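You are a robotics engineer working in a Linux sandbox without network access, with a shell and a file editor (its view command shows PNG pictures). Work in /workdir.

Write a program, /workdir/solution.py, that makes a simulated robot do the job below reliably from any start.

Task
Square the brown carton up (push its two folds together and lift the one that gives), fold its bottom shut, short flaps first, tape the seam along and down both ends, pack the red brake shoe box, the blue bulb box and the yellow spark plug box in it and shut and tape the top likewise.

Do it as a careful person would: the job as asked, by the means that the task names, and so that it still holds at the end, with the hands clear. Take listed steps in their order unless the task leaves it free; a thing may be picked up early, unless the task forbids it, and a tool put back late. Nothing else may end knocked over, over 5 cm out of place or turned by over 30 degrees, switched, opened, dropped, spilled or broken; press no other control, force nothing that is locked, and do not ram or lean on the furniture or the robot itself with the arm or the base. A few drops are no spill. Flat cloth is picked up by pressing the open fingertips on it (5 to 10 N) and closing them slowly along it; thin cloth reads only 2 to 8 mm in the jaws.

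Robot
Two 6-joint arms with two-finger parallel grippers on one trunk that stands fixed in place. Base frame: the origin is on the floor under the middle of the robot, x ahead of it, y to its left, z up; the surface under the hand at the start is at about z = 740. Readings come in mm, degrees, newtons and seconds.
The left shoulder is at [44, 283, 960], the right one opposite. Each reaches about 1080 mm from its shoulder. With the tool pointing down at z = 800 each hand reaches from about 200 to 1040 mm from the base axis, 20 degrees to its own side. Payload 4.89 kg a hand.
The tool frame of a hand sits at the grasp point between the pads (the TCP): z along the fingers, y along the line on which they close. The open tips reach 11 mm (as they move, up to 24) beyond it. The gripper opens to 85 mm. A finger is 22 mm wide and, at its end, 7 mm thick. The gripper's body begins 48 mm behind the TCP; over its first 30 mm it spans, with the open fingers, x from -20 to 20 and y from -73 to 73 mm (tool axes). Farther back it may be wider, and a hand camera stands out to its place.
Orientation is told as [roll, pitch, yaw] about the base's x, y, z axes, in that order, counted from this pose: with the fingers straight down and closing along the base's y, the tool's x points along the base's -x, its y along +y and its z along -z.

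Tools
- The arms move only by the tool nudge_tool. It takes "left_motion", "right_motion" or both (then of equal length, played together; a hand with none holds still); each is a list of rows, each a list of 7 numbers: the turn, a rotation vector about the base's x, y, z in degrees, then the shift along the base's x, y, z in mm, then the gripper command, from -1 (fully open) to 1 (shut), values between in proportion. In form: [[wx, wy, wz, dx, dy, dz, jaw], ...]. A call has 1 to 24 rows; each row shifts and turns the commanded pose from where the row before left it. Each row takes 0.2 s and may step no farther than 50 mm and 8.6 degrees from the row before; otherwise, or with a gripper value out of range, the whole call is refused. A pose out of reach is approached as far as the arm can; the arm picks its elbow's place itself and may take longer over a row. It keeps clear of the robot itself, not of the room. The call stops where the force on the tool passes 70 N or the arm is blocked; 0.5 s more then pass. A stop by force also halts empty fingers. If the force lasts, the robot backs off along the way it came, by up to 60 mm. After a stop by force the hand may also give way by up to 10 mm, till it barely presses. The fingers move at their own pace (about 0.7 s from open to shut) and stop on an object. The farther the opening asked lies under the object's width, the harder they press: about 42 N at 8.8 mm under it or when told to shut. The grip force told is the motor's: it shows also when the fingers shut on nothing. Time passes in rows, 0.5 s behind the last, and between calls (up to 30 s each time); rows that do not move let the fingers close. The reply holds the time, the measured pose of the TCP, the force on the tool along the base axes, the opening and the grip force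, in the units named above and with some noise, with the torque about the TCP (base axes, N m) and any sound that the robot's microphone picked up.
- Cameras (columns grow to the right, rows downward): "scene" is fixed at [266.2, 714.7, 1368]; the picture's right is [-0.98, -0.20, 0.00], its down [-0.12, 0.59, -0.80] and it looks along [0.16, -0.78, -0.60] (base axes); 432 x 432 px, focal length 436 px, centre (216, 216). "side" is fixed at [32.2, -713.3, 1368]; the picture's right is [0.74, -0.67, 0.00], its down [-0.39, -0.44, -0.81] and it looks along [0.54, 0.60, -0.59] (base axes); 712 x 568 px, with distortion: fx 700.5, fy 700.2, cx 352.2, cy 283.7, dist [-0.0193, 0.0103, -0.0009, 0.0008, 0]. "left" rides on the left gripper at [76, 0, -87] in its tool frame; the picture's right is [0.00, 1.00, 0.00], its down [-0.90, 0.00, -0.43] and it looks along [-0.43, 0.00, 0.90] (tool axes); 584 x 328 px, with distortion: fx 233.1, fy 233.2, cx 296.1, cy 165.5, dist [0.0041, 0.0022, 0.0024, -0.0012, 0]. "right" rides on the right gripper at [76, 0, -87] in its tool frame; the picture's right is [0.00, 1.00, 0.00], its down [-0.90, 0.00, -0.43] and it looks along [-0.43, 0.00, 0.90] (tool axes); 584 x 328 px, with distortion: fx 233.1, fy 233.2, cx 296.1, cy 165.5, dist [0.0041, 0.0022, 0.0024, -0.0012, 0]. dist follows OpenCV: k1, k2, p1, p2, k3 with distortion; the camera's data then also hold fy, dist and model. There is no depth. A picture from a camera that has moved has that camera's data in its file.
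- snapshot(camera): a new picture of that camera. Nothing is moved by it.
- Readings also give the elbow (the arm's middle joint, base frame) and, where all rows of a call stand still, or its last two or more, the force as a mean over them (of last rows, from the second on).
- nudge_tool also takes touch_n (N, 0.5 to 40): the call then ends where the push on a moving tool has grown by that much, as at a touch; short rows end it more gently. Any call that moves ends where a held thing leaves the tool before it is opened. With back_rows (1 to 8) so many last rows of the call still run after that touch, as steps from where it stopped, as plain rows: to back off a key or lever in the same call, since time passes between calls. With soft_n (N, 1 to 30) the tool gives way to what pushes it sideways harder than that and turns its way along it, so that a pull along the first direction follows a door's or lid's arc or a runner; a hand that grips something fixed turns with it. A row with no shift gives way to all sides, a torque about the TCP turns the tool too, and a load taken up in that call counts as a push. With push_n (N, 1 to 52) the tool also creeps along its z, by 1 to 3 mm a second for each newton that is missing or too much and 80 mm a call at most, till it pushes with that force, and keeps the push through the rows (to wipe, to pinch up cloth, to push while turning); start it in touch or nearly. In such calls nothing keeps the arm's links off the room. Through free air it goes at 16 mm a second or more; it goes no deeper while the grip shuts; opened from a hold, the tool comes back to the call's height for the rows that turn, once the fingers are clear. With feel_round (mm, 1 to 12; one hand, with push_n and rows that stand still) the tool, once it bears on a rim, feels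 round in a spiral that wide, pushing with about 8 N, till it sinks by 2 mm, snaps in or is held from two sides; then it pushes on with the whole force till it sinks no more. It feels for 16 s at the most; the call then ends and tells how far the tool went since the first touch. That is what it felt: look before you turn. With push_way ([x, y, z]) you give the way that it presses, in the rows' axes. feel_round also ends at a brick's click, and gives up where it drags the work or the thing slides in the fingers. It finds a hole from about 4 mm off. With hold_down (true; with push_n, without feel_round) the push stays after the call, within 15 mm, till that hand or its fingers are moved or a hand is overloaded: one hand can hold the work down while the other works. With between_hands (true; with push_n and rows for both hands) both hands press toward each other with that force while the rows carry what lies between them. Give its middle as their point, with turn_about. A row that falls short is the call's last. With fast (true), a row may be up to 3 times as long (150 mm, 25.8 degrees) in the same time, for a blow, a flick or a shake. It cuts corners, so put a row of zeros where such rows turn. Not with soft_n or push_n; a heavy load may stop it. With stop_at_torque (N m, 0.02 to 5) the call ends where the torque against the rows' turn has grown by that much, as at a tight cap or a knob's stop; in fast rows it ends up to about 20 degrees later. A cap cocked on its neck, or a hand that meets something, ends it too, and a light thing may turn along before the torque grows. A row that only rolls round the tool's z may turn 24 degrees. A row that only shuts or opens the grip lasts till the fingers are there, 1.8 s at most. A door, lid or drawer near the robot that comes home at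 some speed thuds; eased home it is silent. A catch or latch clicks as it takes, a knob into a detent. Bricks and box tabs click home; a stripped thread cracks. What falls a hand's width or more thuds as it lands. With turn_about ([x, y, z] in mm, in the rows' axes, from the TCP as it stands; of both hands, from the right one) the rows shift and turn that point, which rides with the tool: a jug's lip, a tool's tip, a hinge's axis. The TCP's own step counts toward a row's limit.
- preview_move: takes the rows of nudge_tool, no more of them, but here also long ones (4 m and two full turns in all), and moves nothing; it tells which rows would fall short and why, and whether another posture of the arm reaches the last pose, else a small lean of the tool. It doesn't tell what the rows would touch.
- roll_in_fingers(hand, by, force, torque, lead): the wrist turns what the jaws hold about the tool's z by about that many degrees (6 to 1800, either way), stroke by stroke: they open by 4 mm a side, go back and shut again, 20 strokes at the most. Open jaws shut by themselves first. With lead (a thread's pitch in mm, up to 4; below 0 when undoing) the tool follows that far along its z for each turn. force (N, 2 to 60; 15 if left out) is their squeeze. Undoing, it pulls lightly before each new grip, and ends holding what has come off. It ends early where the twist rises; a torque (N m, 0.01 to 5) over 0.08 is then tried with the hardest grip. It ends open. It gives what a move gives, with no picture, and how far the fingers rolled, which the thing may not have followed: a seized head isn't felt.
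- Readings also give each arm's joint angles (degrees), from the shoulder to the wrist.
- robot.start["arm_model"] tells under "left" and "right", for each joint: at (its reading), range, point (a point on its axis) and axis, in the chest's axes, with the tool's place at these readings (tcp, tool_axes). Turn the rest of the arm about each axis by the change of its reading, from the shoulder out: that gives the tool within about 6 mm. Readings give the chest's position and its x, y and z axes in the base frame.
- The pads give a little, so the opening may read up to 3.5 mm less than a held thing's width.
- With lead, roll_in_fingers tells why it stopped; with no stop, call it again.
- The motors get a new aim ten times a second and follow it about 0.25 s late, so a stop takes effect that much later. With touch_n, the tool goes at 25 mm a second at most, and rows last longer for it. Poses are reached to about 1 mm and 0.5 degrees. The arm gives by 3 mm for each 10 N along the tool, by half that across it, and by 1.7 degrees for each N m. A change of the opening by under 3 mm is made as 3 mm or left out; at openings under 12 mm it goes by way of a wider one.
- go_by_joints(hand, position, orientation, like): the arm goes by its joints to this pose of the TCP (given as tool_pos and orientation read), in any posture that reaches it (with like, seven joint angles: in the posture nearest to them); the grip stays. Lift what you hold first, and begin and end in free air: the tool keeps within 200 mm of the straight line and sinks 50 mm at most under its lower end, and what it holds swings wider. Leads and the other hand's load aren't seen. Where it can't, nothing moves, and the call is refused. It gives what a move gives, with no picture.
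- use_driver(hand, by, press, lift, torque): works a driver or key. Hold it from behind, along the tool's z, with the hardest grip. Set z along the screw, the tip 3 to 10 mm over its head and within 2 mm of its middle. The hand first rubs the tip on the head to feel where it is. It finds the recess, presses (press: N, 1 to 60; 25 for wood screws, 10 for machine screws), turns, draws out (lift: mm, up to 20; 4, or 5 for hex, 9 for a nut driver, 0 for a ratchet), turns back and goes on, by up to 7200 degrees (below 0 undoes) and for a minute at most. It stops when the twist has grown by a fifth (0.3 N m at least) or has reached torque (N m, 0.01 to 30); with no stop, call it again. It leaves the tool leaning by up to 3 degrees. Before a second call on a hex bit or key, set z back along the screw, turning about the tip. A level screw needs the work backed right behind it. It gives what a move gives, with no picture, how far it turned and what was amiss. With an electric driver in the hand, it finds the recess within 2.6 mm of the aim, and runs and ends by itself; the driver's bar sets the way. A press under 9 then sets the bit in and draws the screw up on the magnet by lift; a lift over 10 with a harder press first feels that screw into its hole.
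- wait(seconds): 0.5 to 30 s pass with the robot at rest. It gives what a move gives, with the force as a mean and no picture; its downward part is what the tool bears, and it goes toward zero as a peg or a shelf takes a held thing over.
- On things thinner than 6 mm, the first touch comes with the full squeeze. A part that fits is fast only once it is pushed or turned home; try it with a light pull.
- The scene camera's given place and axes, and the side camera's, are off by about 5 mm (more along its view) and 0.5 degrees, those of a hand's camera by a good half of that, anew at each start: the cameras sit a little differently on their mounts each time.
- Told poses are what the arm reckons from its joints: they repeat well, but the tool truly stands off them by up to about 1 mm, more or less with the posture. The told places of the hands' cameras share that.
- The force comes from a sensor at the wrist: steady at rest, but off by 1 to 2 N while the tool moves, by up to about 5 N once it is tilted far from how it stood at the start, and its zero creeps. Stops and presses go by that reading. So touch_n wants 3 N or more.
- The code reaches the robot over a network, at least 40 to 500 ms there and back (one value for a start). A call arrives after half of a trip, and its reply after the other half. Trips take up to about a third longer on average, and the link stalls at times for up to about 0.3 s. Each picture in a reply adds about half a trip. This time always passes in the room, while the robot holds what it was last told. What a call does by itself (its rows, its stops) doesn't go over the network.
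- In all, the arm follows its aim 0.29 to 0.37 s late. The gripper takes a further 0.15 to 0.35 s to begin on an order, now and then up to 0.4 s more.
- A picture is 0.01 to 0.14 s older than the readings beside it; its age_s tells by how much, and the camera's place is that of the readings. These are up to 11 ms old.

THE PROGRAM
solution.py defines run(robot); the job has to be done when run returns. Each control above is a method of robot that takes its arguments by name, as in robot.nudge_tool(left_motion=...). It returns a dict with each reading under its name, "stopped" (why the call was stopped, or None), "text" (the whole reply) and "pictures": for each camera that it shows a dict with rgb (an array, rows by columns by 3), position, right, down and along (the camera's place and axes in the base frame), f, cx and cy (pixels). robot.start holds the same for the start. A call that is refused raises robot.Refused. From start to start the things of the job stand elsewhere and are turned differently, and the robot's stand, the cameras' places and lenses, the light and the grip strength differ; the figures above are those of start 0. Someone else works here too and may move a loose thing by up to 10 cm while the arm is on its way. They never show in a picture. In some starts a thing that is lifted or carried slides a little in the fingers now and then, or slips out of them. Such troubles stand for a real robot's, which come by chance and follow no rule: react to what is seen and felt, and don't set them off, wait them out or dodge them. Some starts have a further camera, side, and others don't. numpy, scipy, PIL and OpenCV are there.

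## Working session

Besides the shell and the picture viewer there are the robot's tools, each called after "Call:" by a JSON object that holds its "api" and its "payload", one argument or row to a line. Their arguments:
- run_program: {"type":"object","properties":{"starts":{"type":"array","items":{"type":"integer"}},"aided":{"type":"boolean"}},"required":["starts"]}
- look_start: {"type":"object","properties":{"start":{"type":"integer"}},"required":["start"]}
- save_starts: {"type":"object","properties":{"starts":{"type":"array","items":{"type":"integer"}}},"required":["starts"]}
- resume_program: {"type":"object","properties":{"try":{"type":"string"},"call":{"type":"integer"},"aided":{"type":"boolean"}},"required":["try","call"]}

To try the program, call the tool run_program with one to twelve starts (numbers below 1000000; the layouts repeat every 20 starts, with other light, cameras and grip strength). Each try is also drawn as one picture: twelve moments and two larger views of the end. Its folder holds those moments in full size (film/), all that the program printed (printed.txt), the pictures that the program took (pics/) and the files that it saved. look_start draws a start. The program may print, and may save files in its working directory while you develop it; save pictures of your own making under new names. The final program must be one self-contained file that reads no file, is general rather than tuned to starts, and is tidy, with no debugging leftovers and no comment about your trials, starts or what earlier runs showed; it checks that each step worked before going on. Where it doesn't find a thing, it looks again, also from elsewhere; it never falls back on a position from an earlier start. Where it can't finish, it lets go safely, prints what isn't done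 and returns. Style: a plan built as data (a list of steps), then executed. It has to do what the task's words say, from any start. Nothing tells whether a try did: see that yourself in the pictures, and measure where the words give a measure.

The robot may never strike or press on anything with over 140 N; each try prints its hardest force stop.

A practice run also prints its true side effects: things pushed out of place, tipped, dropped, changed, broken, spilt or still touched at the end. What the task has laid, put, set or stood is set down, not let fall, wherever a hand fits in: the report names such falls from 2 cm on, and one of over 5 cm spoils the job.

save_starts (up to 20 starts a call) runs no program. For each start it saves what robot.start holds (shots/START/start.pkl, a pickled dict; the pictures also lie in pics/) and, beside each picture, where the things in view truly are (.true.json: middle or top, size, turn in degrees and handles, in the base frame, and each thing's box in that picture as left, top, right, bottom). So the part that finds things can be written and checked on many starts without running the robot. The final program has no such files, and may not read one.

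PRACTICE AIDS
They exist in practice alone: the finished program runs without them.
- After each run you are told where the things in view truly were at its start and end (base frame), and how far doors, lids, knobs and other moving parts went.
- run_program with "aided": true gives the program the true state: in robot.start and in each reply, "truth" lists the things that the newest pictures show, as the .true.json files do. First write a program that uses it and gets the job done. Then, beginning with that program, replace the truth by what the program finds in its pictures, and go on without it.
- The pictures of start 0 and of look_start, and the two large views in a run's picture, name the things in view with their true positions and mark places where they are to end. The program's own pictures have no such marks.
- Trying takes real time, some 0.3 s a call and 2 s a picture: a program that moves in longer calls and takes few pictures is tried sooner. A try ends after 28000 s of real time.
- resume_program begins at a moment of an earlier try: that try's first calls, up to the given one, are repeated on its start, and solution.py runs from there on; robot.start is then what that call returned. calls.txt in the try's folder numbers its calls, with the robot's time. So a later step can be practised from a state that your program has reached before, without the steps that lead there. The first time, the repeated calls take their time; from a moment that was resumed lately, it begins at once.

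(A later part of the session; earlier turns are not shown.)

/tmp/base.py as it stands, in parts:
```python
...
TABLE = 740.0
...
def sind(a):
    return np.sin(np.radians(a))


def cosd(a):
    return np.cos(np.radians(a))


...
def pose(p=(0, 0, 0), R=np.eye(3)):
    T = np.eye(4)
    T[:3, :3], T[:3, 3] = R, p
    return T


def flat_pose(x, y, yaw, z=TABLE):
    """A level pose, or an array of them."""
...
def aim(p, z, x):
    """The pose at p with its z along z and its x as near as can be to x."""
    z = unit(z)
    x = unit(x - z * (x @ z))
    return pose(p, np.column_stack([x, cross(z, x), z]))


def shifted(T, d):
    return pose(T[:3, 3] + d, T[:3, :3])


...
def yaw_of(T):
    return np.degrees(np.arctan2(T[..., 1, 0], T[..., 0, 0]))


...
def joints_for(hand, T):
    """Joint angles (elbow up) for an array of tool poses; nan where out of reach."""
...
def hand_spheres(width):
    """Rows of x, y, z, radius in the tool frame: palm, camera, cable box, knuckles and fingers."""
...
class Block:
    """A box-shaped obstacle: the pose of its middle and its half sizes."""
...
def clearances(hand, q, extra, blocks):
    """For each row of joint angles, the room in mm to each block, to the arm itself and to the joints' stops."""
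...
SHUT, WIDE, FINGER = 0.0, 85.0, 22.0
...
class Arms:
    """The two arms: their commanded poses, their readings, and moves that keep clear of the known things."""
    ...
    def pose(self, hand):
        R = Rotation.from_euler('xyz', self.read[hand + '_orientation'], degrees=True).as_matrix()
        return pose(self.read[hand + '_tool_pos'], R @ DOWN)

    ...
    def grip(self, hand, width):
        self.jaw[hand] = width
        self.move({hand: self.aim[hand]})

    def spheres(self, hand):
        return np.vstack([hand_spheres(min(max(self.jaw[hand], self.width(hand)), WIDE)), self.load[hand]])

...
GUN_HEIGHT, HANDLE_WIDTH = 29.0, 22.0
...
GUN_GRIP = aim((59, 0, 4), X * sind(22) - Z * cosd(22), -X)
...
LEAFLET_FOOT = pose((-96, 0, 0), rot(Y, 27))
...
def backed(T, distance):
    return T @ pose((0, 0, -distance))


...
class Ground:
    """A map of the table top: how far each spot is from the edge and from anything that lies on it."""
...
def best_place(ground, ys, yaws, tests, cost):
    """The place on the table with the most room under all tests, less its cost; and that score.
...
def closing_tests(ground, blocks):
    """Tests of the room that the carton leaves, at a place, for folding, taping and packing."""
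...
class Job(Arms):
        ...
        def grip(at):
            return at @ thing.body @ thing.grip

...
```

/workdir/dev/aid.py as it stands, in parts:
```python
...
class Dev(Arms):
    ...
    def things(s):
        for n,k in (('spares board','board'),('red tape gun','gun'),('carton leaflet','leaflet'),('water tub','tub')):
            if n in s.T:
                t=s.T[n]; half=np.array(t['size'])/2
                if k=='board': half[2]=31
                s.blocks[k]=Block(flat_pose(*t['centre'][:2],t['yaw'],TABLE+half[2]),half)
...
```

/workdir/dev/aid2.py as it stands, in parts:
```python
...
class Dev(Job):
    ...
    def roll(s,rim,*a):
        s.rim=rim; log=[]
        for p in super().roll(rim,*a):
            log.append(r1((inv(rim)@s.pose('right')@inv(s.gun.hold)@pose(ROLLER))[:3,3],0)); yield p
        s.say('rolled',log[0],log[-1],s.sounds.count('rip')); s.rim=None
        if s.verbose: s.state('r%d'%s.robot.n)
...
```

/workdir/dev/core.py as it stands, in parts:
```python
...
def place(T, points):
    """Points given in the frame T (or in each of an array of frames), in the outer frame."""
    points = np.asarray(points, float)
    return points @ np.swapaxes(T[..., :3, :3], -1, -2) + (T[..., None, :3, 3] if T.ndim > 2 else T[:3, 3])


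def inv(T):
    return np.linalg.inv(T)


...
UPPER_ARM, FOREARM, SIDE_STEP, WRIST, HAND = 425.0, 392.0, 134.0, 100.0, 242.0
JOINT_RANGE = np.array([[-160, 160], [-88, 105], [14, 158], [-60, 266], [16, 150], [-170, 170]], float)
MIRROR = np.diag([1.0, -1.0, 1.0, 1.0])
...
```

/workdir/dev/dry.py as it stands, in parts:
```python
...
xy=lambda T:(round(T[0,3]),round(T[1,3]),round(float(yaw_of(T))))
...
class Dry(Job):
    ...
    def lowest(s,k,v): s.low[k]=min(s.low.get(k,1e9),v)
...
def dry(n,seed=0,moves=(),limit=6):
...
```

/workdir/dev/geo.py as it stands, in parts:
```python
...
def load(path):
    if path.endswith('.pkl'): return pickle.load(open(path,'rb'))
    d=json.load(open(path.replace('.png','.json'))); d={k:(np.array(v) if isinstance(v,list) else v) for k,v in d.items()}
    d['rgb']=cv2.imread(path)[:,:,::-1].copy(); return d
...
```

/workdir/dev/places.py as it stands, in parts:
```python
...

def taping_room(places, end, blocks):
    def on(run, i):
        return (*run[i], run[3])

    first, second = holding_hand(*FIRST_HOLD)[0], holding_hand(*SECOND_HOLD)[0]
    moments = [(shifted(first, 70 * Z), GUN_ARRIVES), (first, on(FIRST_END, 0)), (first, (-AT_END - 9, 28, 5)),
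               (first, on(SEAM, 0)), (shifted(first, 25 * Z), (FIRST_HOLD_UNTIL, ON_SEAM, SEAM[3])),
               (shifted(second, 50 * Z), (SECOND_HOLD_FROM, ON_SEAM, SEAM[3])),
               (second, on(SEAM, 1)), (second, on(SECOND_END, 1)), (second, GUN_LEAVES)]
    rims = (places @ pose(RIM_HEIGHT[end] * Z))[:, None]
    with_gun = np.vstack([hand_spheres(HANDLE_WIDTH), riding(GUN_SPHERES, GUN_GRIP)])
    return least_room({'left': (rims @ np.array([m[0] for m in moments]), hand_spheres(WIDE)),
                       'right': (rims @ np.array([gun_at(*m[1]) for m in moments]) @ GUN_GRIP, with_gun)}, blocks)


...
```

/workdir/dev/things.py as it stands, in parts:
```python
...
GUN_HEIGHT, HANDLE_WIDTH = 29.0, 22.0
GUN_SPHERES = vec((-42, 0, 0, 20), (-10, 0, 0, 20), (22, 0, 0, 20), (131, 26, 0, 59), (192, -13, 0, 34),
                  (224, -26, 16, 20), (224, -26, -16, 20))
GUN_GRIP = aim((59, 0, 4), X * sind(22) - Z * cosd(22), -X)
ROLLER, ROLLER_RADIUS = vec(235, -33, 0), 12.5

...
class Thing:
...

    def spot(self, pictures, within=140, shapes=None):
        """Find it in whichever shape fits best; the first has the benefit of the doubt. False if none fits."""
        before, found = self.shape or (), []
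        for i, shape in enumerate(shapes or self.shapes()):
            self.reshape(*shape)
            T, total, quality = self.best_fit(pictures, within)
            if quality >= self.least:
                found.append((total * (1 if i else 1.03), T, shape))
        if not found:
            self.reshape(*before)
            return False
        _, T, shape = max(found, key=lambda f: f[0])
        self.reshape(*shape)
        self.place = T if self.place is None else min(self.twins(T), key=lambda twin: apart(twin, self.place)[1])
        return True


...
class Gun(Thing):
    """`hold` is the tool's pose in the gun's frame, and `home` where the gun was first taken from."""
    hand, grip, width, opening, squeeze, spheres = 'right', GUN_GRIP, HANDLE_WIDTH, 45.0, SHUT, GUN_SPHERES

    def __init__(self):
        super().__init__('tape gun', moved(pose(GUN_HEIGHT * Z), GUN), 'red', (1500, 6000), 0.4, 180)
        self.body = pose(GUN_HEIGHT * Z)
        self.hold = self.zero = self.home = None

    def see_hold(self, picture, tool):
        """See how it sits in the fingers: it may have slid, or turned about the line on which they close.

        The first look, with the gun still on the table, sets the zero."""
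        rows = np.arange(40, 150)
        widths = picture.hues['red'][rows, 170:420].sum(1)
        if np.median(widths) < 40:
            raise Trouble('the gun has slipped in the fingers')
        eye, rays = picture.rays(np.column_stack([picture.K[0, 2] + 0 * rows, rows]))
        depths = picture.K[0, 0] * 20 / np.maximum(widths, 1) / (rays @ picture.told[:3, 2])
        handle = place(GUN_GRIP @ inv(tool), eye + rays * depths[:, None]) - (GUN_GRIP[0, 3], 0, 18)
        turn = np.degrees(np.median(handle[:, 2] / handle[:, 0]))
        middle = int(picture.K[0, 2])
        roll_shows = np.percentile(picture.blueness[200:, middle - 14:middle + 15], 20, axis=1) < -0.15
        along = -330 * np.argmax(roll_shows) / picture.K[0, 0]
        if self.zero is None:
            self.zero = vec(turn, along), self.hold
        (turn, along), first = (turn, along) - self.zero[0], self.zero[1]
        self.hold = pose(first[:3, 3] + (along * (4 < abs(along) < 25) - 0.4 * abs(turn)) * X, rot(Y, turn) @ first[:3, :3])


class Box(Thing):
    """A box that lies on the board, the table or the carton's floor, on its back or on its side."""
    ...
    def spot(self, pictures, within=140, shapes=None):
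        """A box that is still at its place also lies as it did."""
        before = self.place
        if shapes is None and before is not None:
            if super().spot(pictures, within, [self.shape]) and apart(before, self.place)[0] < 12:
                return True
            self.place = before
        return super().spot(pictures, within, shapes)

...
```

```bash
cd /workdir; cat dev/sight.py dev/dry.py dev/aid2.py dev/build.sh
```

```text
# ---------------------------------------------------------------- seeing

# Hues as (log red/green, log blue/green), counted from the table's own hue in the same camera.
HUES = {'table': (0, 0), 'card': (0.41, -0.17), 'wood': (0.31, -0.04), 'tape': (0.62, -0.5), 'red': (1.0, 0.09),
        'blue': (-0.1, 0.5), 'yellow': (0.36, -0.7), 'grey': (0.22, 0.15)}
# What a pixel of each hue counts for inside the outline of a part; hues that are not named count against it.
PAINTS = {'card': {'card': 1, 'tape': 1, 'wood': 0, 'grey': 0},
          'open card': {'card': 1, 'tape': 1, 'wood': 0, 'grey': 0, 'red': 0, 'blue': 0, 'yellow': 0, 'white': 0},
          'paper': {'white': 1, 'card': 0.3, 'wood': 0.3, 'tape': 0.3, 'grey': -0.2},
          'handle': {'red': 1, 'grey': 0},
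          'roll': {'tape': 1, 'card': 0.2, 'red': 0.2, 'grey': 0},
          **{hue: {hue: 1, 'white': 0.7, 'grey': 0.2, 'tape': 0, 'card': -0.4, 'wood': -0.7}
             for hue in ('red', 'blue', 'yellow')},
          **{'not ' + hue: {**dict.fromkeys([*HUES, 'white'], 0), hue: -1} for hue in ('red', 'blue', 'yellow')}}


def cuboid(xs, ys, zs):
    return np.array([(x, y, z) for x in xs for y in ys for z in zs], float)


def centred(size):
    return cuboid(*np.outer(size, (-0.5, 0.5)))


def drum(x, y, radius, zs):
    return np.array([(x + radius * cosd(a), y + radius * sind(a), z) for a in range(0, 360, 15) for z in zs])


def log_colours(rgb):
    red, green, blue = np.log(cv2.GaussianBlur(rgb.astype(np.float32), (0, 0), 0.6) + 6).transpose(2, 0, 1)
    return np.dstack([red - green, blue - green, green])


def table_colour(rgb):
    colours = log_colours(rgb).reshape(-1, 3)
    colours = colours[colours[:, 2] > np.percentile(colours[:, 2], 25)]
    return np.median(colours[colours[:, 0] <= np.percentile(colours[:, 0], 35)], 0)


class Picture:
    """One picture, with each pixel sorted into a hue. `mount` corrects the camera's told pose."""

    def __init__(self, data, table, mount):
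        self.told = pose(data['position'], np.column_stack([data['right'], data['down'], data['along']]))
        self.mount = mount
        self.K = vec((data['f'], 0, data['cx'] - 0.5), (0, data.get('fy', data['f']), data['cy'] - 0.5), (0, 0, 1))
        self.size = data['rgb'].shape[1::-1]
        maps = cv2.initUndistortRectifyMap(self.K, vec(*data.get('dist', [0] * 5)), None, self.K, self.size, cv2.CV_32F)
        self.rgb = cv2.remap(np.ascontiguousarray(data['rgb']), *maps, cv2.INTER_CUBIC, borderMode=cv2.BORDER_REPLICATE)
        colours = log_colours(self.rgb) - table
        self.blueness, self.light = colours[..., 1], colours[..., 2]
        far = np.array([np.hypot(colours[..., 0] - a, colours[..., 1] - b) for a, b in HUES.values()])
        share = np.exp((far.min(0) - far) / 0.025)
        self.hues = dict(zip(HUES, np.float32(share / share.sum(0))))
        pale = self.light + np.clip(3 * (HUES['wood'][0] - colours[..., 0]), 0, 0.3)
        white = np.float32(np.clip((pale - 0.36) / 0.15, 0, 1))
        self.hues['white'] = white * (self.hues['grey'] + self.hues['wood'])
        self.hues.update({hue: self.hues[hue] * (1 - white) for hue in ('grey', 'wood')})
        self.weights = {}

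    def project(self, points):
        T = self.told @ self.mount
        p = (points - T[:3, 3]) @ T[:3, :3] @ self.K.T
        return p[..., :2] / np.maximum(p[..., 2:], 8)

    def rays(self, pixels):
        T = self.told @ self.mount
        return T[:3, 3], unit(np.column_stack([pixels, np.ones(len(pixels))]) @ inv(self.K).T @ T[:3, :3].T)

    def on_level(self, pixels, z):
        """Where the rays through these pixels meet the height z."""
        eye, rays = self.rays(pixels)
        return eye + rays * (z - eye[2]) / np.minimum(rays[:, 2:], -0.05)

    def sample(self, image, points, outside=0.0):
        uv = self.project(points)
        return ndimage.map_coordinates(image, [uv[..., 1], uv[..., 0]], order=1, cval=outside)

    def weight(self, paint):
        if paint not in self.weights:
            weight = sum(PAINTS[paint].get(hue, -1) * share for hue, share in self.hues.items())
            self.weights[paint] = cv2.morphologyEx(weight, cv2.MORPH_CLOSE, np.ones((5, 5), np.uint8))
        return self.weights[paint]

    def match(self, parts):
        """The summed weight and the number of the pixels that the painted convex parts would cover."""
        outlines = [self.project(points) for _, points in parts]
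        corners = np.vstack(outlines)
        low, high = np.clip([corners.min(0), corners.max(0) + 2], 0, self.size).astype(int)
        if (high <= low).any():
            return 0.0, 0
        paints = list(dict(parts))
        canvas = np.zeros((high - low)[::-1], np.uint8)
        for (paint, _), outline in zip(parts, outlines):
            hull = cv2.convexHull(np.clip((outline - low) * 16, -1e5, 1e5).round().astype(np.int32))
            cv2.fillConvexPoly(canvas, hull, paints.index(paint) + 1, shift=4)
        window = np.s_[low[1]:high[1], low[0]:high[0]]
        total = sum((self.weight(paint)[window] * (canvas == i + 1)).sum() for i, paint in enumerate(paints))
        return float(total), np.count_nonzero(canvas > paints[0].startswith('not '))

    def patches(self, hue, z, least, most):
        """Flat poses, lengthwise, of the patches of a hue whose area at the height z is within limits."""
        mask = cv2.morphologyEx(np.uint8(self.hues[hue] > 0.5), cv2.MORPH_OPEN, np.ones((3, 3), np.uint8))
        found = []
        for outline in cv2.findContours(mask, cv2.RETR_EXTERNAL, cv2.CHAIN_APPROX_SIMPLE)[0]:
            points = self.on_level(outline[:, 0], z)[:, :2].astype(np.float32)
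            if least < cv2.contourArea(points) < most:
                (x, y), (w, h), angle = cv2.minAreaRect(points)
                found.append(flat_pose(x, y, angle + 90 * (h > w)))
        return found


def moved(T, parts):
    return [(paint, place(T, points)) for paint, points in parts]


def agreement(pictures, parts):
    """The summed weight under the parts in all pictures, and its mean for each pixel."""
    total, count = np.sum([p.match(parts) for p in pictures], 0)
    return total, total / max(count, 150)


def climb(score, steps, rounds=(1, 0.25)):
    """The numbers, starting from zeros, that make `score` greatest."""
    best = np.zeros(len(steps))
    for scale in rounds:
        simplex = best + np.vstack([0 * best, np.diag(steps) * scale])
        best = optimize.minimize(lambda p: -score(p), best, method='Nelder-Mead',
                                 options={'initial_simplex': simplex, 'xatol': scale, 'fatol': np.inf}).x
    return best


def fit(pictures, parts, seeds, reach=25.0):
    """The pose, slid and turned from one of the seeds, at which the parts match the pictures best, and its agreement."""
    def refine(T, rounds):
        def at(p):
            return T @ flat_pose(*p, z=0)
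        return at(climb(lambda p: agreement(pictures, moved(at(p), parts))[0], (reach, reach, 8), rounds))

    def best_of(poses, n):
        return sorted(poses, key=lambda T: -agreement(pictures, moved(T, parts))[0])[:n]

    if not seeds:
        return None, 0.0, 0.0
    T = refine(best_of([refine(T, (1,)) for T in best_of(seeds, 4)], 1)[0], (0.3, 0.1))
    return T, *agreement(pictures, moved(T, parts))


def spun(seeds, step):
    return [T @ pose(R=rot(Z, a)) for T in seeds for a in np.arange(0, 360, step)]


def calibrate(pictures, mounts):
    """Correct the cameras' mounts so that the rays to the same spots in different pictures meet."""
    sift, matcher = cv2.SIFT_create(1200, contrastThreshold=0.012, enable_precise_upscale=True), cv2.BFMatcher()
    spots = [sift.detectAndCompute(cv2.cvtColor(p.rgb, cv2.COLOR_RGB2GRAY), None) for p in pictures]

    def meeting(a, on_a, b, on_b):
        (eye_a, ray_a), (eye_b, ray_b) = a.rays(on_a), b.rays(on_b)
        normal = cross(ray_a, ray_b)
        spread = np.linalg.norm(normal, axis=1) + 1e-9
        far = (cross(eye_b - eye_a, ray_b) * normal).sum(1) / spread ** 2
        return normal @ (eye_b - eye_a) / spread / far * a.K[0, 0], eye_a[2] + far * ray_a[:, 2], spread

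    pairs = []
    for (a, (at_a, of_a)), (b, (at_b, of_b)) in itertools.combinations(zip(pictures, spots), 2):
        good = [m for m, n in matcher.knnMatch(of_a, of_b, k=2) if m.distance < 0.75 * n.distance]
        on_a = np.reshape([at_a[m.queryIdx].pt for m in good], (-1, 2))
        on_b = np.reshape([at_b[m.trainIdx].pt for m in good], (-1, 2))
        miss, height, spread = meeting(a, on_a, b, on_b)
        keep = (np.abs(miss) < 10) & (height > TABLE - 40) & (height < TABLE + 280) & (spread > 0.15)
        pairs.append((a, on_a[keep], b, on_b[keep]))

    def misses(p):
        for mount, q in zip(mounts, p.reshape(-1, 6)):
            mount[:] = pose(q[:3], Rotation.from_rotvec(q[3:] / 10, degrees=True).as_matrix())
        return np.concatenate([meeting(*pair)[0] for pair in pairs] + [p / 8])

    rough = optimize.least_squares(misses, np.zeros(6 * len(mounts)), loss='soft_l1', f_scale=0.4).x
    misses(optimize.least_squares(misses, rough, loss='cauchy', f_scale=0.6).x)


def view(eye, target, side):
    """The tool pose that shows a target clear of the fingers, with the camera at `eye` and on the hand's `side`."""
    return aim(eye, np.subtract(target, eye), side) @ inv(pose((76, 0, -87), rot(Y, -10)))
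# kinematic dry run of the whole plan on the recorded layouts (no physics, no pictures)
import sys,time,pickle,warnings,traceback; warnings.simplefilter('ignore'); exec(open('/tmp/base.py').read())
W=pickle.load(open('dev/worlds.pkl','rb')); LAY=pickle.load(open('dev/layouts.pkl','rb'))
NAME={'red':'red brake shoe box','blue':'blue bulb box','yellow':'yellow spark plug box'}
xy=lambda T:(round(T[0,3]),round(T[1,3]),round(float(yaw_of(T))))
class R:
    class Refused(Exception): pass
    start={h+k:v for h in HANDS for k,v in (('_tool_pos',REST[h][:3,3]),('_orientation',[0,0,0]),('_finger_force',0),('_grip_width',85))}
class Dry(Job):
    def __init__(s,n,seed=0,moves=()):
        super().__init__(R); s.n=n; s.low={}; s.rows=0; s.rng=np.random.default_rng(seed); s.moves=dict(moves); s.target=None; s.carries=0
    def survey(s):
        w=W[s.n]; g=Ground.__new__(Ground); g.__dict__.update(w['ground']); g.table=Block(*g.table)
        s.blocks.update({'ground':g,'leaflet':Block(w['L']@LEAFLET_FOOT@pose((10,0,149)),(10,210,149)),'shelf':Block(pose((g.back-45,0,1470)),(210,1000,100))})
        s.carton.place=w['C']; s.gun.place=flat_pose(*xy(w['G']))
        for k,b in s.boxes.items(): u=LAY[s.n][NAME[k]]; b.place=flat_pose(*u['centre'][:2],u['yaw'])
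        for t in (s.carton,s.gun,*s.boxes.values()): s.blocks[t.name]=t
        for h in HANDS: s.aim[h]=survey_views(h)[-1]
    def pose(s,h): return s.aim[h] if hasattr(s,'aim') else REST[h]
    def width(s,h): return getattr(s,'w',{}).get(h,85) if not hasattr(s,'jaw') else max(s.jaw[h],s.target.width if s.target is not None and s.target.hand==h and s.jaw[h]<s.target.width else 0)
    def force(s,h): return vec(20,20,0)*0+s.f
    f=np.zeros(3)
    def wait(s,*a): pass
    def look(s,h): return []
    def squeeze(s,hands,goals,axis): s.move(by_hand(hands,goals)); return [20,20]
    def hold_down(s,*a): pass
    def check_hold(s,t): pass
    def take(s,t): s.target=t; super().take(t)
    def carry(s,*a):
        s.carries+=1; s.f=vec(20,20,0)*np.sign(a[0][:3,0]); super().carry(*a); s.f=np.zeros(3); s.carton.place=s.carton.place@flat_pose(*s.rng.normal(0,(2,2,1)),z=0)
    def hold_flaps(s,rim,hold,angles):
        super().hold_flaps(rim,hold,angles)
        if len(angles)>1: s.carton.place=s.carton.place@flat_pose(1,-3,3,z=0)
    def close_in(s,thing,*a):
        key=(s.step,thing.name)
        if key in s.moves: thing.jump=s.moves.pop(key)
        super().close_in(thing,*a)
    def touch(s,hand,goal,n=4,step=4):
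        left={4:24,3.5:12}.get(n,0); d=apart(s.aim[hand],goal)[0]; s.move({hand:blend(s.aim[hand],goal,max(0,1-left/max(d,1e-6)))}); return left
    def roll(s,*a):
        for p in super().roll(*a): s.sounds+='rip'*2; yield p
    def run(s,paths,step=45,turn=8,**o):
        s.sounds+='rip'
        paths={h:[p] if np.ndim(p)==2 else list(p) for h,p in paths.items()}; P={h:[] for h in HANDS}
        for goals in zip(*paths.values()):
            goals={**s.aim,**dict(zip(paths,goals))}; n=int(max(np.max(np.divide(apart(s.aim[h],goals[h]),(25,6))) for h in HANDS))+1
            s.rows+=int(max(np.max(np.divide(apart(s.aim[h],goals[h]),(step,turn)))-1e-6 for h in HANDS))+1
            for h in HANDS: P[h]+=[blend(s.aim[h],goals[h],(i+1)/n) for i in range(n)]
            s.aim=goals
        bodies=[]
        for h in HANDS:
            q=joints_for(h,np.array(P[h])); bodies.append(arm_spheres(h,q,s.spheres(h)))
            if h not in paths: continue
            B={k:v for k,v in s.blocks.items() if k in('leaflet','shelf') or (k=='ground' or k=='tape gun') and not(s.target is not None and s.target.hand==h) or s.travelling}
            for k,v in clearances(h,q,s.spheres(h),B).items(): s.lowest(h[0]+'.'+k+'*'*s.travelling,v.min())
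            if np.isnan(q).any(): s.read['stopped']='reach'; return False
        s.lowest('arms',gap(*bodies).min()); return True
    travelling=False
    def travel(s,*a):
        s.travelling=True
        try: super().travel(*a)
        finally: s.travelling=False
    def lowest(s,k,v): s.low[k]=min(s.low.get(k,1e9),v)
def spot(t,pictures,within=140,shapes=None):
    if shapes: t.reshape(*shapes[0])
    if getattr(t,'jump',None) is not None: t.place=shifted(t.place,t.jump[:2]@np.eye(3)[:2])@pose(R=rot(Z,t.jump[2])); t.jump=None
    return True
Thing.spot=Box.spot=spot; Carton.tape_seen=lambda *a:[1]
def dry(n,seed=0,moves=(),limit=6):
    j=Dry(n,seed,moves); t0=time.time(); o=[]
    for k,(name,step,*a) in enumerate(PLAN):
        j.step=k; j.low={}; j.target=None
        try: (j.survey if k==0 else lambda:step(j,*a))()
        except Trouble as e: o.append('%d: FAIL %s @%s'%(k,e,[f.name for f in traceback.extract_tb(sys.exc_info()[2])][2:5])); break
        finally:
            low={a:round(v) for a,v in j.low.items() if v<limit}
            if low: o.append('%d:%s'%(k,str(low).replace("'",'').replace(' ','')))
    print(n,xy(j.turning) if j.turning is not None else '',xy(j.closing) if j.closing is not None else '','c%d r%d %.0fs'%(j.carries,j.rows,time.time()-t0),' '.join(o),flush=True)
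if __name__=='__main__':
    for n in map(int,sys.argv[1:]): dry(n)


# ---------------------------------------------------------------- practice only
import base64, json, pickle, sys, time, traceback, zlib
def r1(v,n=1): return np.round(v,n).tolist()
class Counting:
    def __init__(s,robot,n): s.r,s.n,s.start,s.Refused=robot,n,robot.start,robot.Refused
    def __getattr__(s,k):
        def call(**a):
            s.n+=1; t0=time.perf_counter(); r=getattr(s.r,k)(**a); WALL[k]=WALL.get(k,0)+time.perf_counter()-t0; return r
        return call
NAMES={'carton':'brown carton','tape gun':'red tape gun','red box':'red brake shoe box','blue box':'blue bulb box','yellow box':'yellow spark plug box'}
WALL={}; T0=time.perf_counter(); LOG=open('log.txt','w'); BRIEF=[]
class Dev(Job):
    verbose=0
    def __init__(s,robot,n=0):
        super().__init__(Counting(robot,n)); s.T={}; s.seen=[]; s.note_truth(robot.start); s.keep=True
    def note_truth(s,r):
        L=r.get('truth') or []
        for t in L:
            n=t['name'].replace('brown carton ',''); o=s.T.get(n); s.T[n]=t
        s.seen=[t['name'].replace('brown carton ','') for t in L]
    def snapshot(s,c,name=None):
        r=s.robot.snapshot(camera=c); s.note_truth(r); pic=r['pictures'][c]; name=name or 'c%03d%s'%(s.robot.n,c[0])
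        if s.keep:
            cv2.imwrite(name+'.png',pic['rgb'][:,:,::-1])
            json.dump({**{k:(v.tolist() if isinstance(v,np.ndarray) else v) for k,v in pic.items() if k!='rgb'},'truth':r.get('truth'),'hand':c,'tint':r1(s.tints.get(c,0),4),'mount':r1(s.mounts.get(c,0),6),
                   'carton':s.carton.place is not None and [s.carton.place.tolist(),float(s.carton.lean),float(s.carton.roll),s.carton.folds.tolist()],
                   'read':{k:v for k,v in s.read.items() if k.startswith(('left_','right_'))}},open(name+'.json','w'))
        return pic
    def say(s,*a,brief=False):
        line='[%d %.0fs] '%(s.robot.n,s.read['t'])+' '.join(map(str,a)); print(line,file=LOG,flush=True)
        if brief: BRIEF.append(line[:170])
    def state(s,tag,cam=None):
        s.snapshot(cam or ('side' if 'side' in s.robot.start['pictures'] or s.side else 'scene'),tag); c=s.T.get('brown carton',{})
        s.say(tag,c.get('centre'),c.get('yaw'),c.get('tilt'),'' if 'brown carton' in s.seen else 'old',' '.join(''.join(w[0] for w in n.split())+str(round(t['now'])) for n,t in sorted(s.T.items(),key=lambda x:x[0][::-1]) if 'now' in t and n in s.seen))
    side=False
    def attempt(s,step,*a):
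        r=super().attempt(step,*a)
        if r: s.say('TROUBLE',step.__name__,a,r,brief=True); s.rim=None; s.state('t%d'%s.robot.n)
        return r
    def run(s,paths,*a,**k):
        ok=super().run(paths,*a,**k)
        e={h:r1(apart(s.aim[h],s.pose(h))) for h in paths}
        if max(max(d[0]/14,d[1]/6) for d in e.values())>1 or s.verbose>2 or (not ok and 'touch_n' not in k):
            s.say('   OFF',e,{h:r1(s.read[h+'_joint angles'],0) for h in paths},s.read['stopped'])
        return ok
    def reach(s,goals,n=7.0):
        try: super().reach(goals,n)
        except Trouble:
            s.say('  reach F',{h:r1(s.force(h)) for h in goals},s.read['stopped']); raise
        if s.verbose and n>10: s.state('p%d'%s.robot.n)
    def squeeze(s,*a):
        f=super().squeeze(*a); s.say('squeeze',r1(f)); return f
    def carry(s,goal,q,t):
        s.say('carry',xy(s.carton.place),s.carton.roll,'->',xy(goal),q,t,'room',r1(carrying_room(s.carton.place,goal[None],s.carton.roll,q,t,s.carton.folds,s.clutter()))); super().carry(goal,q,t)
    def check_hold(s,thing):
        super().check_hold(thing); o=''; tool=s.pose(thing.hand); t=s.T.get(NAMES[thing.name]) if NAMES[thing.name] in s.seen else None
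        if thing is s.gun:
            if t:
                P=place(inv(tool),[t['centre'],t['handles'][0]])
                model=lambda p:pose(GUN_GRIP[:3,3]+(p[1],0,p[2]),rot(Y,p[0])@GUN_GRIP[:3,:3])
                o=r1(optimize.least_squares(lambda p:(place(inv(model(p)),[(93.3,17.2,0),(0,0,0)])-P).ravel(),[0,0,0]).x)
            s.say('gun in hand',r1([turn_between(GUN_GRIP,thing.hold)[1],thing.hold[0,3]-GUN_GRIP[0,3]]),r1(thing.zero[0]),'true',o,'w',s.width('right'))
        else:
            s.say('box in hand',r1(thing.slid[0]),r1(thing.slid[1],2),r1(thing.slid[2],2),'w',s.width('left'),t and ('true',r1(place(thing.grip@inv(tool),t['centre'])),t['tilt']))
    def roll(s,rim,*a):
        s.rim=rim; log=[]
        for p in super().roll(rim,*a):
            log.append(r1((inv(rim)@s.pose('right')@inv(s.gun.hold)@pose(ROLLER))[:3,3],0)); yield p
        s.say('rolled',log[0],log[-1],s.sounds.count('rip')); s.rim=None
        if s.verbose: s.state('r%d'%s.robot.n)
    rim=None
    def hold_flaps(s,rim,hold,*a):
        super().hold_flaps(rim,hold,*a); T=holding_hand(*hold)[0]; s.say('held',r1((inv(rim)@s.pose('left')-T)[:3,3]))
        if s.verbose: s.state('h%d'%s.robot.n)
    def touch(s,hand,*a):
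        r=super().touch(hand,*a); s.say('  touch',hand,r1(r),r1(s.force(hand)),(s.read['stopped'] or '')[:60]); return r
    def note(s,reply):
        super().note(reply)
        if s.rim is not None and s.verbose>1: s.say('  roller',r1((inv(s.rim)@s.pose('right')@inv(s.gun.hold)@pose(ROLLER))[:3,3]),'F',r1(s.force('right')@s.rim[:3,:3]),'L',r1(s.force('left')@s.rim[:3,:3]),reply.get('heard'))
        elif reply.get('heard') and 'rip' not in str(reply['heard']): s.say('heard',reply['heard'])
    def save(s,k):
        d={a:v for a,v in s.__dict__.items() if a not in('robot','read','random','T','seen','keep','verbose')}
        def plain(v):
            if isinstance(v,(Thing,Block,Ground)): return ('obj',type(v).__name__,id(v),{a:(np.float16(b) if a=='free' else plain(b)) for a,b in v.__dict__.items()})
            if isinstance(v,dict): return {a:plain(b) for a,b in v.items()}
            return v
        open('state%s.txt'%k,'w').write('%d %s'%(s.robot.n,base64.b64encode(zlib.compress(pickle.dumps(plain(d)))).decode()))
    def restore(s,text):
        n,blob=text.split(); s.robot.n=int(n); made={}
        def real(v):
            if isinstance(v,tuple) and len(v)==4 and isinstance(v[0],str) and v[0]=='obj':
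                if v[2] not in made:
                    made[v[2]]=o=object.__new__(globals()[v[1]]); o.__dict__.update({a:(np.float64(b) if a=='free' else real(b)) for a,b in v[3].items()})
                return made[v[2]]
            if isinstance(v,dict): return {a:real(b) for a,b in v.items()}
            return v
        s.__dict__.update(real(pickle.loads(zlib.decompress(base64.b64decode(blob)))))
xy=lambda T:(round(T[0,3]),round(T[1,3]),round(float(yaw_of(T))))
JOB=[None]
_fit=Thing.best_fit
def best_fit(t,pictures,within):
    T,total,q=_fit(t,pictures,within); s=JOB[0]; n=NAMES.get(t.name); o=''
    if T is not None and n in s.T:
        u=s.T[n]; c=place(T,(93.3,17.2,0)) if t is s.gun else T[:3,3]; d=c[:2]-u['centre'][:2]
        if t is s.carton and t.lean==90:
            W=[s.T[w]['centre'] for w in('left wall','right wall') if w in s.seen]
            d=c[:2]-np.mean(W,0)[:2] if len(W)==2 else d*np.nan
        o='err %s %.1f'%(r1(d),wrap(yaw_of(T)-u['yaw'],0,180))
    sh=(t.lean,int(t.roll),np.int32(t.folds).ravel().tolist()) if t is s.carton else t.shape
    s.say('  fit',t.name,str(sh).replace(' ',''),xy(T) if T is not None else None,'q%.2f'%q,'n%d'%total,o); return T,total,q
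Thing.best_fit=best_fit
_seen=Carton.tape_seen
def tape_seen(c,*a):
    r=_seen(c,*a); JOB[0].say('tape seen',r1(r,2)); return r
Carton.tape_seen=tape_seen
def begin(robot):
    JOB[0]=job=Dev(robot); job.side='side' in robot.start['pictures']
    if STATE: job.restore(STATE)
    return job
def steps(job,first,last=None,states=True):
    global print
    real=print; print=lambda *a,**k: real(*a,**k) if k else None
    try:
        for k,entry in list(enumerate(PLAN))[first:last]:
            job.say('==',k,entry[0],'wall %.0f'%(time.perf_counter()-T0),{k:round(v) for k,v in WALL.items()})
            if not job.do(*entry): job.say('GAVE UP at',k,brief=True); break
            if states: job.state('s%d'%k)
            job.save(k+1)
        else: job.say('all done',brief=True)
    except Exception: job.say(traceback.format_exc()); BRIEF.append(traceback.format_exc()[-500:])
    real('\n'.join(BRIEF[:7]+BRIEF[7:][-1:]))
#!/bin/bash
# usage: build.sh final | build.sh [statefile] < body
cd /workdir
cat dev/core.py dev/motion.py dev/sight.py dev/things.py dev/places.py dev/job.py > /tmp/base.py
if [ "$1" = final ]; then cp /tmp/base.py solution.py; else
{ cat /tmp/base.py dev/aid2.py; if [ -n "$1" ]; then echo "STATE='$(cat $1)'"; echo "resume at call $(cut -d' ' -f1 $1)" >&2; else echo "STATE=None"; fi; cat; } > solution.py; fi
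python3 -m py_compile solution.py && python3 -m pyflakes solution.py 2>/dev/null | head
```

```bash
cd /workdir; nproc; dev/build.sh final; export OMP_NUM_THREADS=1; cat > /tmp/d1.py <<'E'
import sys; sys.argv=['x']
exec(open('dev/dry.py').read())
_e=Arms.easiest
def easiest(s,hand,choices):
    try: return _e(s,hand,choices)
    except Trouble:
        ch=np.array(choices); print('easiest fail',[f.name for f in traceback.extract_stack()][-5:],len(ch), 'gun',xy(s.gun.place))
        for c in ch[:3]:
            q=joints_for(hand,c); print(np.round(q),{k:round(v.min()) for k,v in clearances(hand,q,s.spheres(hand),s.blocks).items() if v.min()<20})
        raise
Arms.easiest=easiest
import os
dry(int(os.environ['N']))
E
for n in 3 11 16 17; do N=$n python3 /tmp/d1.py > /tmp/o$n.txt 2>&1 & done; wait; cat /tmp/o{3,11,16,17}.txt
```

```text
2
easiest fail ['take', 'close_in', 'close_in', 'hover', 'easiest'] 1 gun (316, -560, 0)
[[-72. -29. 159. 137.  69. -71.]] {'joints': -12}
3 (447, -223, -60) (415, -168, -122) c1 r381 29s 1:{l.ground:-2} 5: FAIL the right hand cannot get there @['tape', 'take', 'take']
easiest fail ['take', 'close_in', 'close_in', 'hover', 'easiest'] 1 gun (293, -557, -2)
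[[-79. -39. 161. 128.  69. -76.]] {'itself': 18, 'joints': -26}
11 (451, -251, -90) (415, -168, -122) c2 r421 29s 1:{l.ground:-9,r.ground:4,r.tapegun:1} 5: FAIL the right hand cannot get there @['tape', 'take', 'take']
easiest fail ['take', 'close_in', 'close_in', 'hover', 'easiest'] 1 gun (326, -507, -4)
[[-62. -34. 162. 140.  72. -56.]] {'itself': 9, 'joints': -36}
16 (416, -103, -57) (407, -158, -122) c1 r398 32s 1:{r.leaflet:-2} 5: FAIL the right hand cannot get there @['tape', 'take', 'take']
easiest fail ['take', 'close_in', 'close_in', 'hover', 'easiest'] 1 gun (274, -574, -1)
[[-86. -41. 161. 122.  68. -85.]] {'joints': -21}
17 (510, -282, -70) (388, -129, -118) c2 r415 30s 1:{l.ground:-2} 5: FAIL the right hand cannot get there @['tape', 'take', 'take']
```

```bash
cd /workdir; cat > /tmp/d2.py <<'E'
import pickle,warnings; warnings.simplefilter('ignore'); exec(open('/tmp/base.py').read())
W=pickle.load(open('dev/worlds.pkl','rb'))
st=pickle.load(open('shots/0/start.pkl','rb'))
print([ (j['range']) for j in st['arm_model']['right']['joints']] if 'joints' in st['arm_model']['right'] else st['arm_model']['right'])
for n in range(20):
    G=W[n]['G']; G=flat_pose(G[0,3],G[1,3],yaw_of(G)); g=G@pose(GUN_HEIGHT*Z)@GUN_GRIP
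    P=np.array([g,backed(g,45),backed(g,100),shifted(backed(g,45),50*Z),shifted(g,120*Z),shifted(g,100*Z)])
    q=joints_for('right',P); c=clearances('right',q,hand_spheres(45),{})
    print(n,np.round(G[:2,3]),round(float(yaw_of(G))),np.round(q[:,2]),np.round(c['itself']),np.round(c['plate']))
E
python3 /tmp/d2.py
```

```text
{'at': [1.15, 8.03, 0.0, 94.26, 102.31, 90.0, 1.15], 'range': [[-170.0, 170.0], [-95.0, 112.0], [0.0, 0.0], [2.0, 164.0], [-66.0, 273.0], [-170.0, 170.0], [-175.0, 175.0]], 'point': [[60.0, -420.0, 0.0], [57.2, -282.0, 0.0], [57.2, -282.0, 0.0], [119.3, -411.8, 420.8], [502.2, -404.2, 337.4], [499.7, -277.2, 337.4], [599.7, -275.2, 237.4]], 'axis': [[0.0, 0.0, 1.0], [-0.02, 0.9998, 0.0], [0.0, 0.0, 0.0], [-0.02, 0.9998, 0.0], [0.02, -0.9998, 0.0], [-0.9998, -0.02, -0.0004], [0.0004, 0.0001, -1.0]], 'slides': [False, False, False, False, False, False, False], 'tcp': [599.7, -275.2, 95.4], 'tool_axes': [[-1.0, 0.0, -0.0004], [0.0, 1.0, 0.0001], [0.0004, 0.0001, -1.0]]}
0 [ 345. -573.] -3 [157. 158. 157. 154. 150. 152.] [46. 37. 45. 58. 85. 74.] [107. 110. 133. 145. 169. 162.]
1 [ 343. -579.] -2 [157. 158. 156. 154. 150. 152.] [47. 39. 48. 60. 87. 76.] [105. 109. 132. 143. 169. 161.]
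2 [ 572. -623.] -2 [120. 122. 124. 121. 117. 118.] [126. 126. 126. 126. 126. 126.] [161. 165. 169. 168. 168. 167.]
3 [ 316. -560.] 0 [162. 162. 159. 158. 153. 155.] [15. 10. 29. 37. 65. 52.] [ 80.  89. 119. 128. 161. 144.]
4 [ 334. -658.] -8 [150. 151. 150. 148. 144. 146.] [ 86.  78.  83.  96. 120. 110.] [121. 124. 145. 155. 172. 172.]
5 [ 368. -605.] 1 [151. 152. 151. 149. 145. 147.] [ 82.  74.  79.  92. 116. 107.] [133. 133. 150. 163. 171. 172.]
6 [ 336. -598.] -9 [156. 157. 156. 154. 150. 151.] [51. 41. 48. 61. 88. 78.] [101. 105. 129. 140. 170. 157.]
7 [ 434. -526.] 7 [147. 148. 148. 146. 142. 143.] [110.  98.  97. 113. 129. 129.] [145. 171. 172. 172. 172. 172.]
8 [ 387. -615.] -5 [148. 149. 149. 147. 143. 144.] [102.  92.  92. 107. 130. 123.] [135. 150. 163. 172. 172. 172.]
9 [ 370. -658.] -5 [146. 147. 147. 144. 141. 142.] [113. 105. 106. 120. 131. 131.] [142. 151. 166. 173. 172. 172.]
10 [ 308. -681.] 7 [150. 149. 147. 146. 143. 144.] [ 89.  90. 104. 110. 128. 120.] [128. 136. 162. 166. 172. 173.]
11 [ 293. -557.] -2 [166. 166. 161. 160. 156. 158.] [-7. -9. 18. 23. 52. 37.] [ 58.  73. 112. 117. 150. 132.]
12 [ 360. -608.] 1 [152. 153. 152. 150. 146. 147.] [ 77.  69.  75.  88. 113. 103.] [126. 127. 146. 159. 171. 172.]
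13 [ 364. -583.] 2 [153. 154. 153. 151. 147. 149.] [ 68.  60.  66.  79. 104.  94.] [126. 127. 145. 158. 170. 171.]
14 [ 348. -626.] 9 [151. 151. 150. 148. 145. 146.] [ 80.  77.  88.  97. 120. 110.] [125. 129. 150. 160. 171. 172.]
15 [ 338. -645.] 4 [151. 151. 149. 148. 144. 146.] [ 83.  79.  89.  99. 121. 111.] [123. 127. 149. 158. 171. 172.]
16 [ 326. -507.] -4 [165. 165. 163. 161. 156. 158.] [ 2. -8.  9. 19. 49. 36.] [ 89.  95. 123. 133. 164. 150.]
17 [ 274. -574.] -1 [166. 166. 161. 160. 156. 158.] [-12. -10.  23.  26.  53.  37.] [ 42.  64. 108. 111. 143. 124.]
18 [ 347. -618.] -2 [153. 153. 152. 150. 146. 148.] [ 72.  65.  72.  84. 109.  99.] [117. 119. 140. 152. 171. 169.]
19 [ 383. -616.] 6 [148. 149. 148. 146. 142. 143.] [101.  95. 100. 112. 132. 125.] [142. 151. 166. 172. 172. 172.]
```

```bash
cd /workdir; cat > /tmp/d2.py <<'E'
import pickle,warnings; warnings.simplefilter('ignore'); exec(open('/tmp/base.py').read())
W=pickle.load(open('dev/worlds.pkl','rb'))
def gg(g): return aim((77-11*cosd(g)-21*sind(g),0,4),X*sind(g)-Z*cosd(g),-X)
for n in (0,3,11,16,17):
  for ga in (22,16,10,4,0):
    G=W[n]['G']; G=flat_pose(G[0,3],G[1,3],yaw_of(G)); g=G@pose(GUN_HEIGHT*Z)@gg(ga)
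    P=np.array([g,backed(g,45),backed(g,100),shifted(g,120*Z)])
    q=joints_for('right',P); c=clearances('right',q,hand_spheres(45),{})
    print(n,ga,np.round(G[:2,3]),round(float(yaw_of(G))),np.round(q[:,2]),np.round(c['itself']),np.round(c['plate']))
for n in (2,5,17,11,16):
  w=W[n]; g=Ground.__new__(Ground); g.__dict__.update(w['ground']); g.table=Block(*g.table)
  B={'table': Block(pose((700, 0, TABLE - 100)), (540, 1200, 100)),'ground':g,'leaflet':Block(w['L']@LEAFLET_FOOT@pose((10,0,149)),(10,210,149)),'shelf':Block(pose((g.back-45,0,1470)),(210,1000,100))}
  for ga in (22,16,10,4):
    GUN_GRIP=gg(ga)
    T,s=best_place(g,np.arange(-330,-40,18),np.arange(-164,-105,7),closing_tests(g,B),lambda c:0*yaw_of(c))
    print(n,ga,round(g.front),np.round(T[:2,3]),round(float(yaw_of(T))),round(s),[round(t(T[None])[0]) for t in closing_tests(g,B)],flush=True)
E
OMP_NUM_THREADS=1 python3 /tmp/d2.py
```

```text
0 22 [ 345. -573.] -3 [157. 158. 157. 150.] [46. 37. 45. 85.] [107. 110. 133. 169.]
0 16 [ 345. -573.] -3 [153. 153. 151. 146.] [ 67.  65.  78. 110.] [119. 128. 156. 170.]
0 10 [ 345. -573.] -3 [149. 149. 146. 142.] [ 91.  95. 111. 120.] [132. 147. 171. 171.]
0 4 [ 345. -573.] -3 [145. 144. 140. 138.] [115. 115. 115. 115.] [146. 166. 171. 171.]
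0 0 [ 345. -573.] -3 [142. 140. 137. 135.] [110. 110. 110. 110.] [156. 172. 172. 171.]
3 22 [ 316. -560.] 0 [162. 162. 159. 153.] [15. 10. 29. 65.] [ 80.  88. 119. 161.]
3 16 [ 316. -560.] 0 [158. 158. 155. 150.] [37. 38. 57. 88.] [ 92. 107. 141. 167.]
3 10 [ 316. -560.] 0 [154. 153. 150. 146.] [ 60.  66.  87. 112.] [106. 126. 163. 169.]
3 4 [ 316. -560.] 0 [150. 148. 145. 142.] [ 85.  95. 115. 115.] [121. 145. 170. 170.]
3 0 [ 316. -560.] 0 [147. 145. 141. 139.] [101. 109. 109. 109.] [131. 157. 171. 170.]
11 22 [ 293. -557.] -2 [166. 166. 161. 156.] [-7. -9. 18. 52.] [ 58.  73. 112. 150.]
11 16 [ 293. -557.] -2 [162. 161. 157. 152.] [15. 18. 42. 73.] [ 72.  92. 132. 164.]
11 10 [ 293. -557.] -2 [158. 156. 152. 149.] [39. 47. 71. 96.] [ 86. 110. 152. 167.]
11 4 [ 293. -557.] -2 [154. 152. 147. 145.] [ 64.  76. 102. 115.] [101. 128. 169. 168.]
11 0 [ 293. -557.] -2 [151. 148. 144. 142.] [ 81.  96. 109. 109.] [111. 141. 170. 169.]
16 22 [ 326. -507.] -4 [165. 165. 163. 156.] [ 2. -8.  9. 49.] [ 89.  95. 123. 164.]
16 16 [ 326. -507.] -4 [160. 160. 157. 152.] [24. 23. 42. 76.] [101. 114. 146. 166.]
16 10 [ 326. -507.] -4 [156. 155. 152. 147.] [ 50.  55.  76. 102.] [114. 133. 168. 168.]
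16 4 [ 326. -507.] -4 [152. 150. 146. 143.] [ 76.  87. 111. 114.] [129. 152. 170. 169.]
16 0 [ 326. -507.] -4 [149. 146. 142. 140.] [ 94. 108. 112. 112.] [139. 164. 171. 170.]
17 22 [ 274. -574.] -1 [167. 166. 161. 156.] [-12. -10.  23.  53.] [ 42.  64. 108. 143.]
17 16 [ 274. -574.] -1 [163. 161. 157. 152.] [ 9. 15. 43. 72.] [ 56.  82. 126. 157.]
17 10 [ 274. -574.] -1 [159. 157. 153. 149.] [32. 42. 68. 93.] [ 71.  99. 145. 166.]
17 4 [ 274. -574.] -1 [155. 153. 148. 146.] [ 56.  69.  97. 114.] [ 86. 117. 163. 168.]
17 0 [ 274. -574.] -1 [152. 150. 145. 143.] [ 72.  88. 109. 109.] [ 96. 129. 170. 169.]
2 22 450 [ 572. -117.] -160 27 [29, 27, 27, 33, 76]
2 16 450 [ 569. -119.] -161 27 [27, 27, 27, 31, 78]
2 10 450 [ 569. -119.] -161 27 [27, 27, 27, 31, 78]
2 4 450 [ 562. -121.] -161 22 [22, 27, 26, 33, 77]
5 22 245 [ 455. -167.] -132 27 [41, 27, 27, 33, 81]
5 16 245 [549. -87.] -157 27 [42, 27, 27, 33, 73]
5 10 245 [562. -82.] -157 27 [41, 27, 27, 29, 76]
5 4 245 [538. -84.] -157 26 [34, 26, 26, 33, 65]
17 22 215 [ 419. -126.] -125 27 [29, 27, 27, 33, 65]
17 16 215 [ 432. -122.] -129 27 [44, 27, 27, 33, 66]
17 10 215 [ 451. -176.] -136 23 [45, 23, 23, 33, 83]
17 4 215 [ 419. -145.] -132 13 [45, 13, 14, 33, 67]
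11 22 215 [ 432. -140.] -129 27 [33, 27, 27, 33, 68]
11 16 215 [ 432. -140.] -129 27 [33, 27, 27, 33, 68]
11 10 215 [ 420. -136.] -129 23 [29, 23, 23, 33, 66]
11 4 215 [ 410. -146.] -129 13 [38, 14, 13, 33, 65]
16 22 245 [373. -96.] -115 27 [45, 27, 27, 33, 65]
16 16 245 [539. -69.] -157 27 [45, 27, 27, 33, 91]
16 10 245 [520. -32.] -153 27 [36, 27, 27, 33, 78]
16 4 245 [517. -60.] -154 23 [45, 26, 23, 33, 80]
```

```bash
cd /workdir; python3 - <<'E'
import re
def sub(f,a,b,n=1):
    s=open(f).read(); assert a in s,(f,a); open(f,'w').write(s.replace(a,b) if n==0 else s.replace(a,b,n))
sub('dev/core.py','[14, 158]','[14, 161]')
sub('dev/things.py',"GUN_GRIP = aim((59, 0, 4), X * sind(22) - Z * cosd(22), -X)\n",
"""# The hand leans back from the head, the more the better for taping, with a fingertip just short of the roll.
GUN_GRIPS = [aim((77 - 11 * cosd(a) - 21 * sind(a), 0, 4), X * sind(a) - Z * cosd(a), -X) for a in range(22, -1, -2)]
""")
sub('dev/things.py',"""    hand, grip, width, opening, squeeze, spheres = 'right', GUN_GRIP, HANDLE_WIDTH, 45.0, SHUT, GUN_SPHERES
""","""    hand, width, opening, squeeze, spheres = 'right', HANDLE_WIDTH, 45.0, SHUT, GUN_SPHERES
""")
sub('dev/things.py',"""        self.hold = self.zero = self.home = None

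    def see_hold(self, picture, tool):
        \"\"\"See how it sits in the fingers: it may have slid""","""        self.grip = self.hold = self.zero = self.home = None

    def spot(self, *details):
        \"\"\"Near the shoulder the elbow allows less lean.\"\"\"
        if not super().spot(*details):
            return False
        elbow = joints_for(self.hand, self.place @ self.body @ np.array(GUN_GRIPS))[:, 2]
        self.grip = GUN_GRIPS[np.nanargmin(np.maximum(elbow, JOINT_RANGE[2, 1] - 3))]
        return True

    def see_hold(self, picture, tool):
        \"\"\"See how it sits in the fingers: it may have slid""")
sub('dev/things.py',"def spot(self, *details):","def spot(self, pictures, within=140, shapes=None):")
sub('dev/things.py',"super().spot(*details)","super().spot(pictures, within, shapes)")
sub('dev/things.py',"handle = place(GUN_GRIP @ inv(tool), eye + rays * depths[:, None]) - (GUN_GRIP[0, 3], 0, 18)","handle = place(self.grip @ inv(tool), eye + rays * depths[:, None]) - (self.grip[0, 3], 0, 18)")
sub('dev/places.py',"def taping_room(places, end, blocks):\n","def taping_room(places, end, blocks):\n    grip = blocks['tape gun'].grip\n\n")
sub('dev/places.py',"GUN_GRIP","grip",0)
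sub('dev/aid2.py',"GUN_GRIP","thing.grip",0)
sub('dev/dry.py',"Thing.spot=Box.spot=spot;","Thing.spot=Box.spot=spot; ")
sub('dev/dry.py',"        for t in (s.carton,s.gun,*s.boxes.values()): s.blocks[t.name]=t","        s.gun.spot([])\n        for t in (s.carton,s.gun,*s.boxes.values()): s.blocks[t.name]=t")
sub('dev/dry.py',"s.lowest(h[0]+'.'+k+'*'*s.travelling,v.min())","s.lowest(h[0]+'.'+k+('%d'%(1+np.minimum(q-JOINT_RANGE[:,0],JOINT_RANGE[:,1]-q).min(0).argmin()) if k=='joints' else '')+'*'*s.travelling,v.min())")
E
dev/build.sh final; export OMP_NUM_THREADS=1; python3 dev/dry.py 1 8 3 11 > /tmp/o1.txt & python3 dev/dry.py 14 16 17 2 > /tmp/o2.txt; wait; cat /tmp/o1.txt /tmp/o2.txt
```

```text
1 (401, -203, -60) (428, -182, -126) c4 r1781 19s 1:{r.joints3:0} 2:{l.itself*:0,l.mast:3,l.itself:1,r.joints6:-78} 6:{l.itself*:-1,l.mast:4,l.itself:0,r.joints6:-72}
8 (524, -281, -60) (476, -217, -136) c5 r1752 19s 1:{l.ground:1} 2:{r.joints6*:3} 6:{r.ground*:2,r.joints6:-71}
3 (447, -223, -60) (432, -176, -129) c6 r1760 20s 1:{l.ground:-2}
11 (433, -251, -90) (410, -164, -126) c5 r1713 18s 1:{l.ground:-9,r.ground:4,r.tapegun:1} 6:{r.ground:3}
14 (454, -239, -63) (446, -173, -129) c4 r1785 21s 1:{r.ground:-2,r.tapegun:-4} 2:{r.joints6:-79} 6:{r.joints6:-72}
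16 (416, -103, -57) (511, -46, -150) c5 r1792 19s 1:{r.leaflet:-2}
17 (510, -282, -70) (381, -106, -122) c6 r1769 22s 1:{l.ground:-2}
2 (585, -250, -80) (569, -118, -157) c5 r1784 48s 6:{l.ground:4}
```

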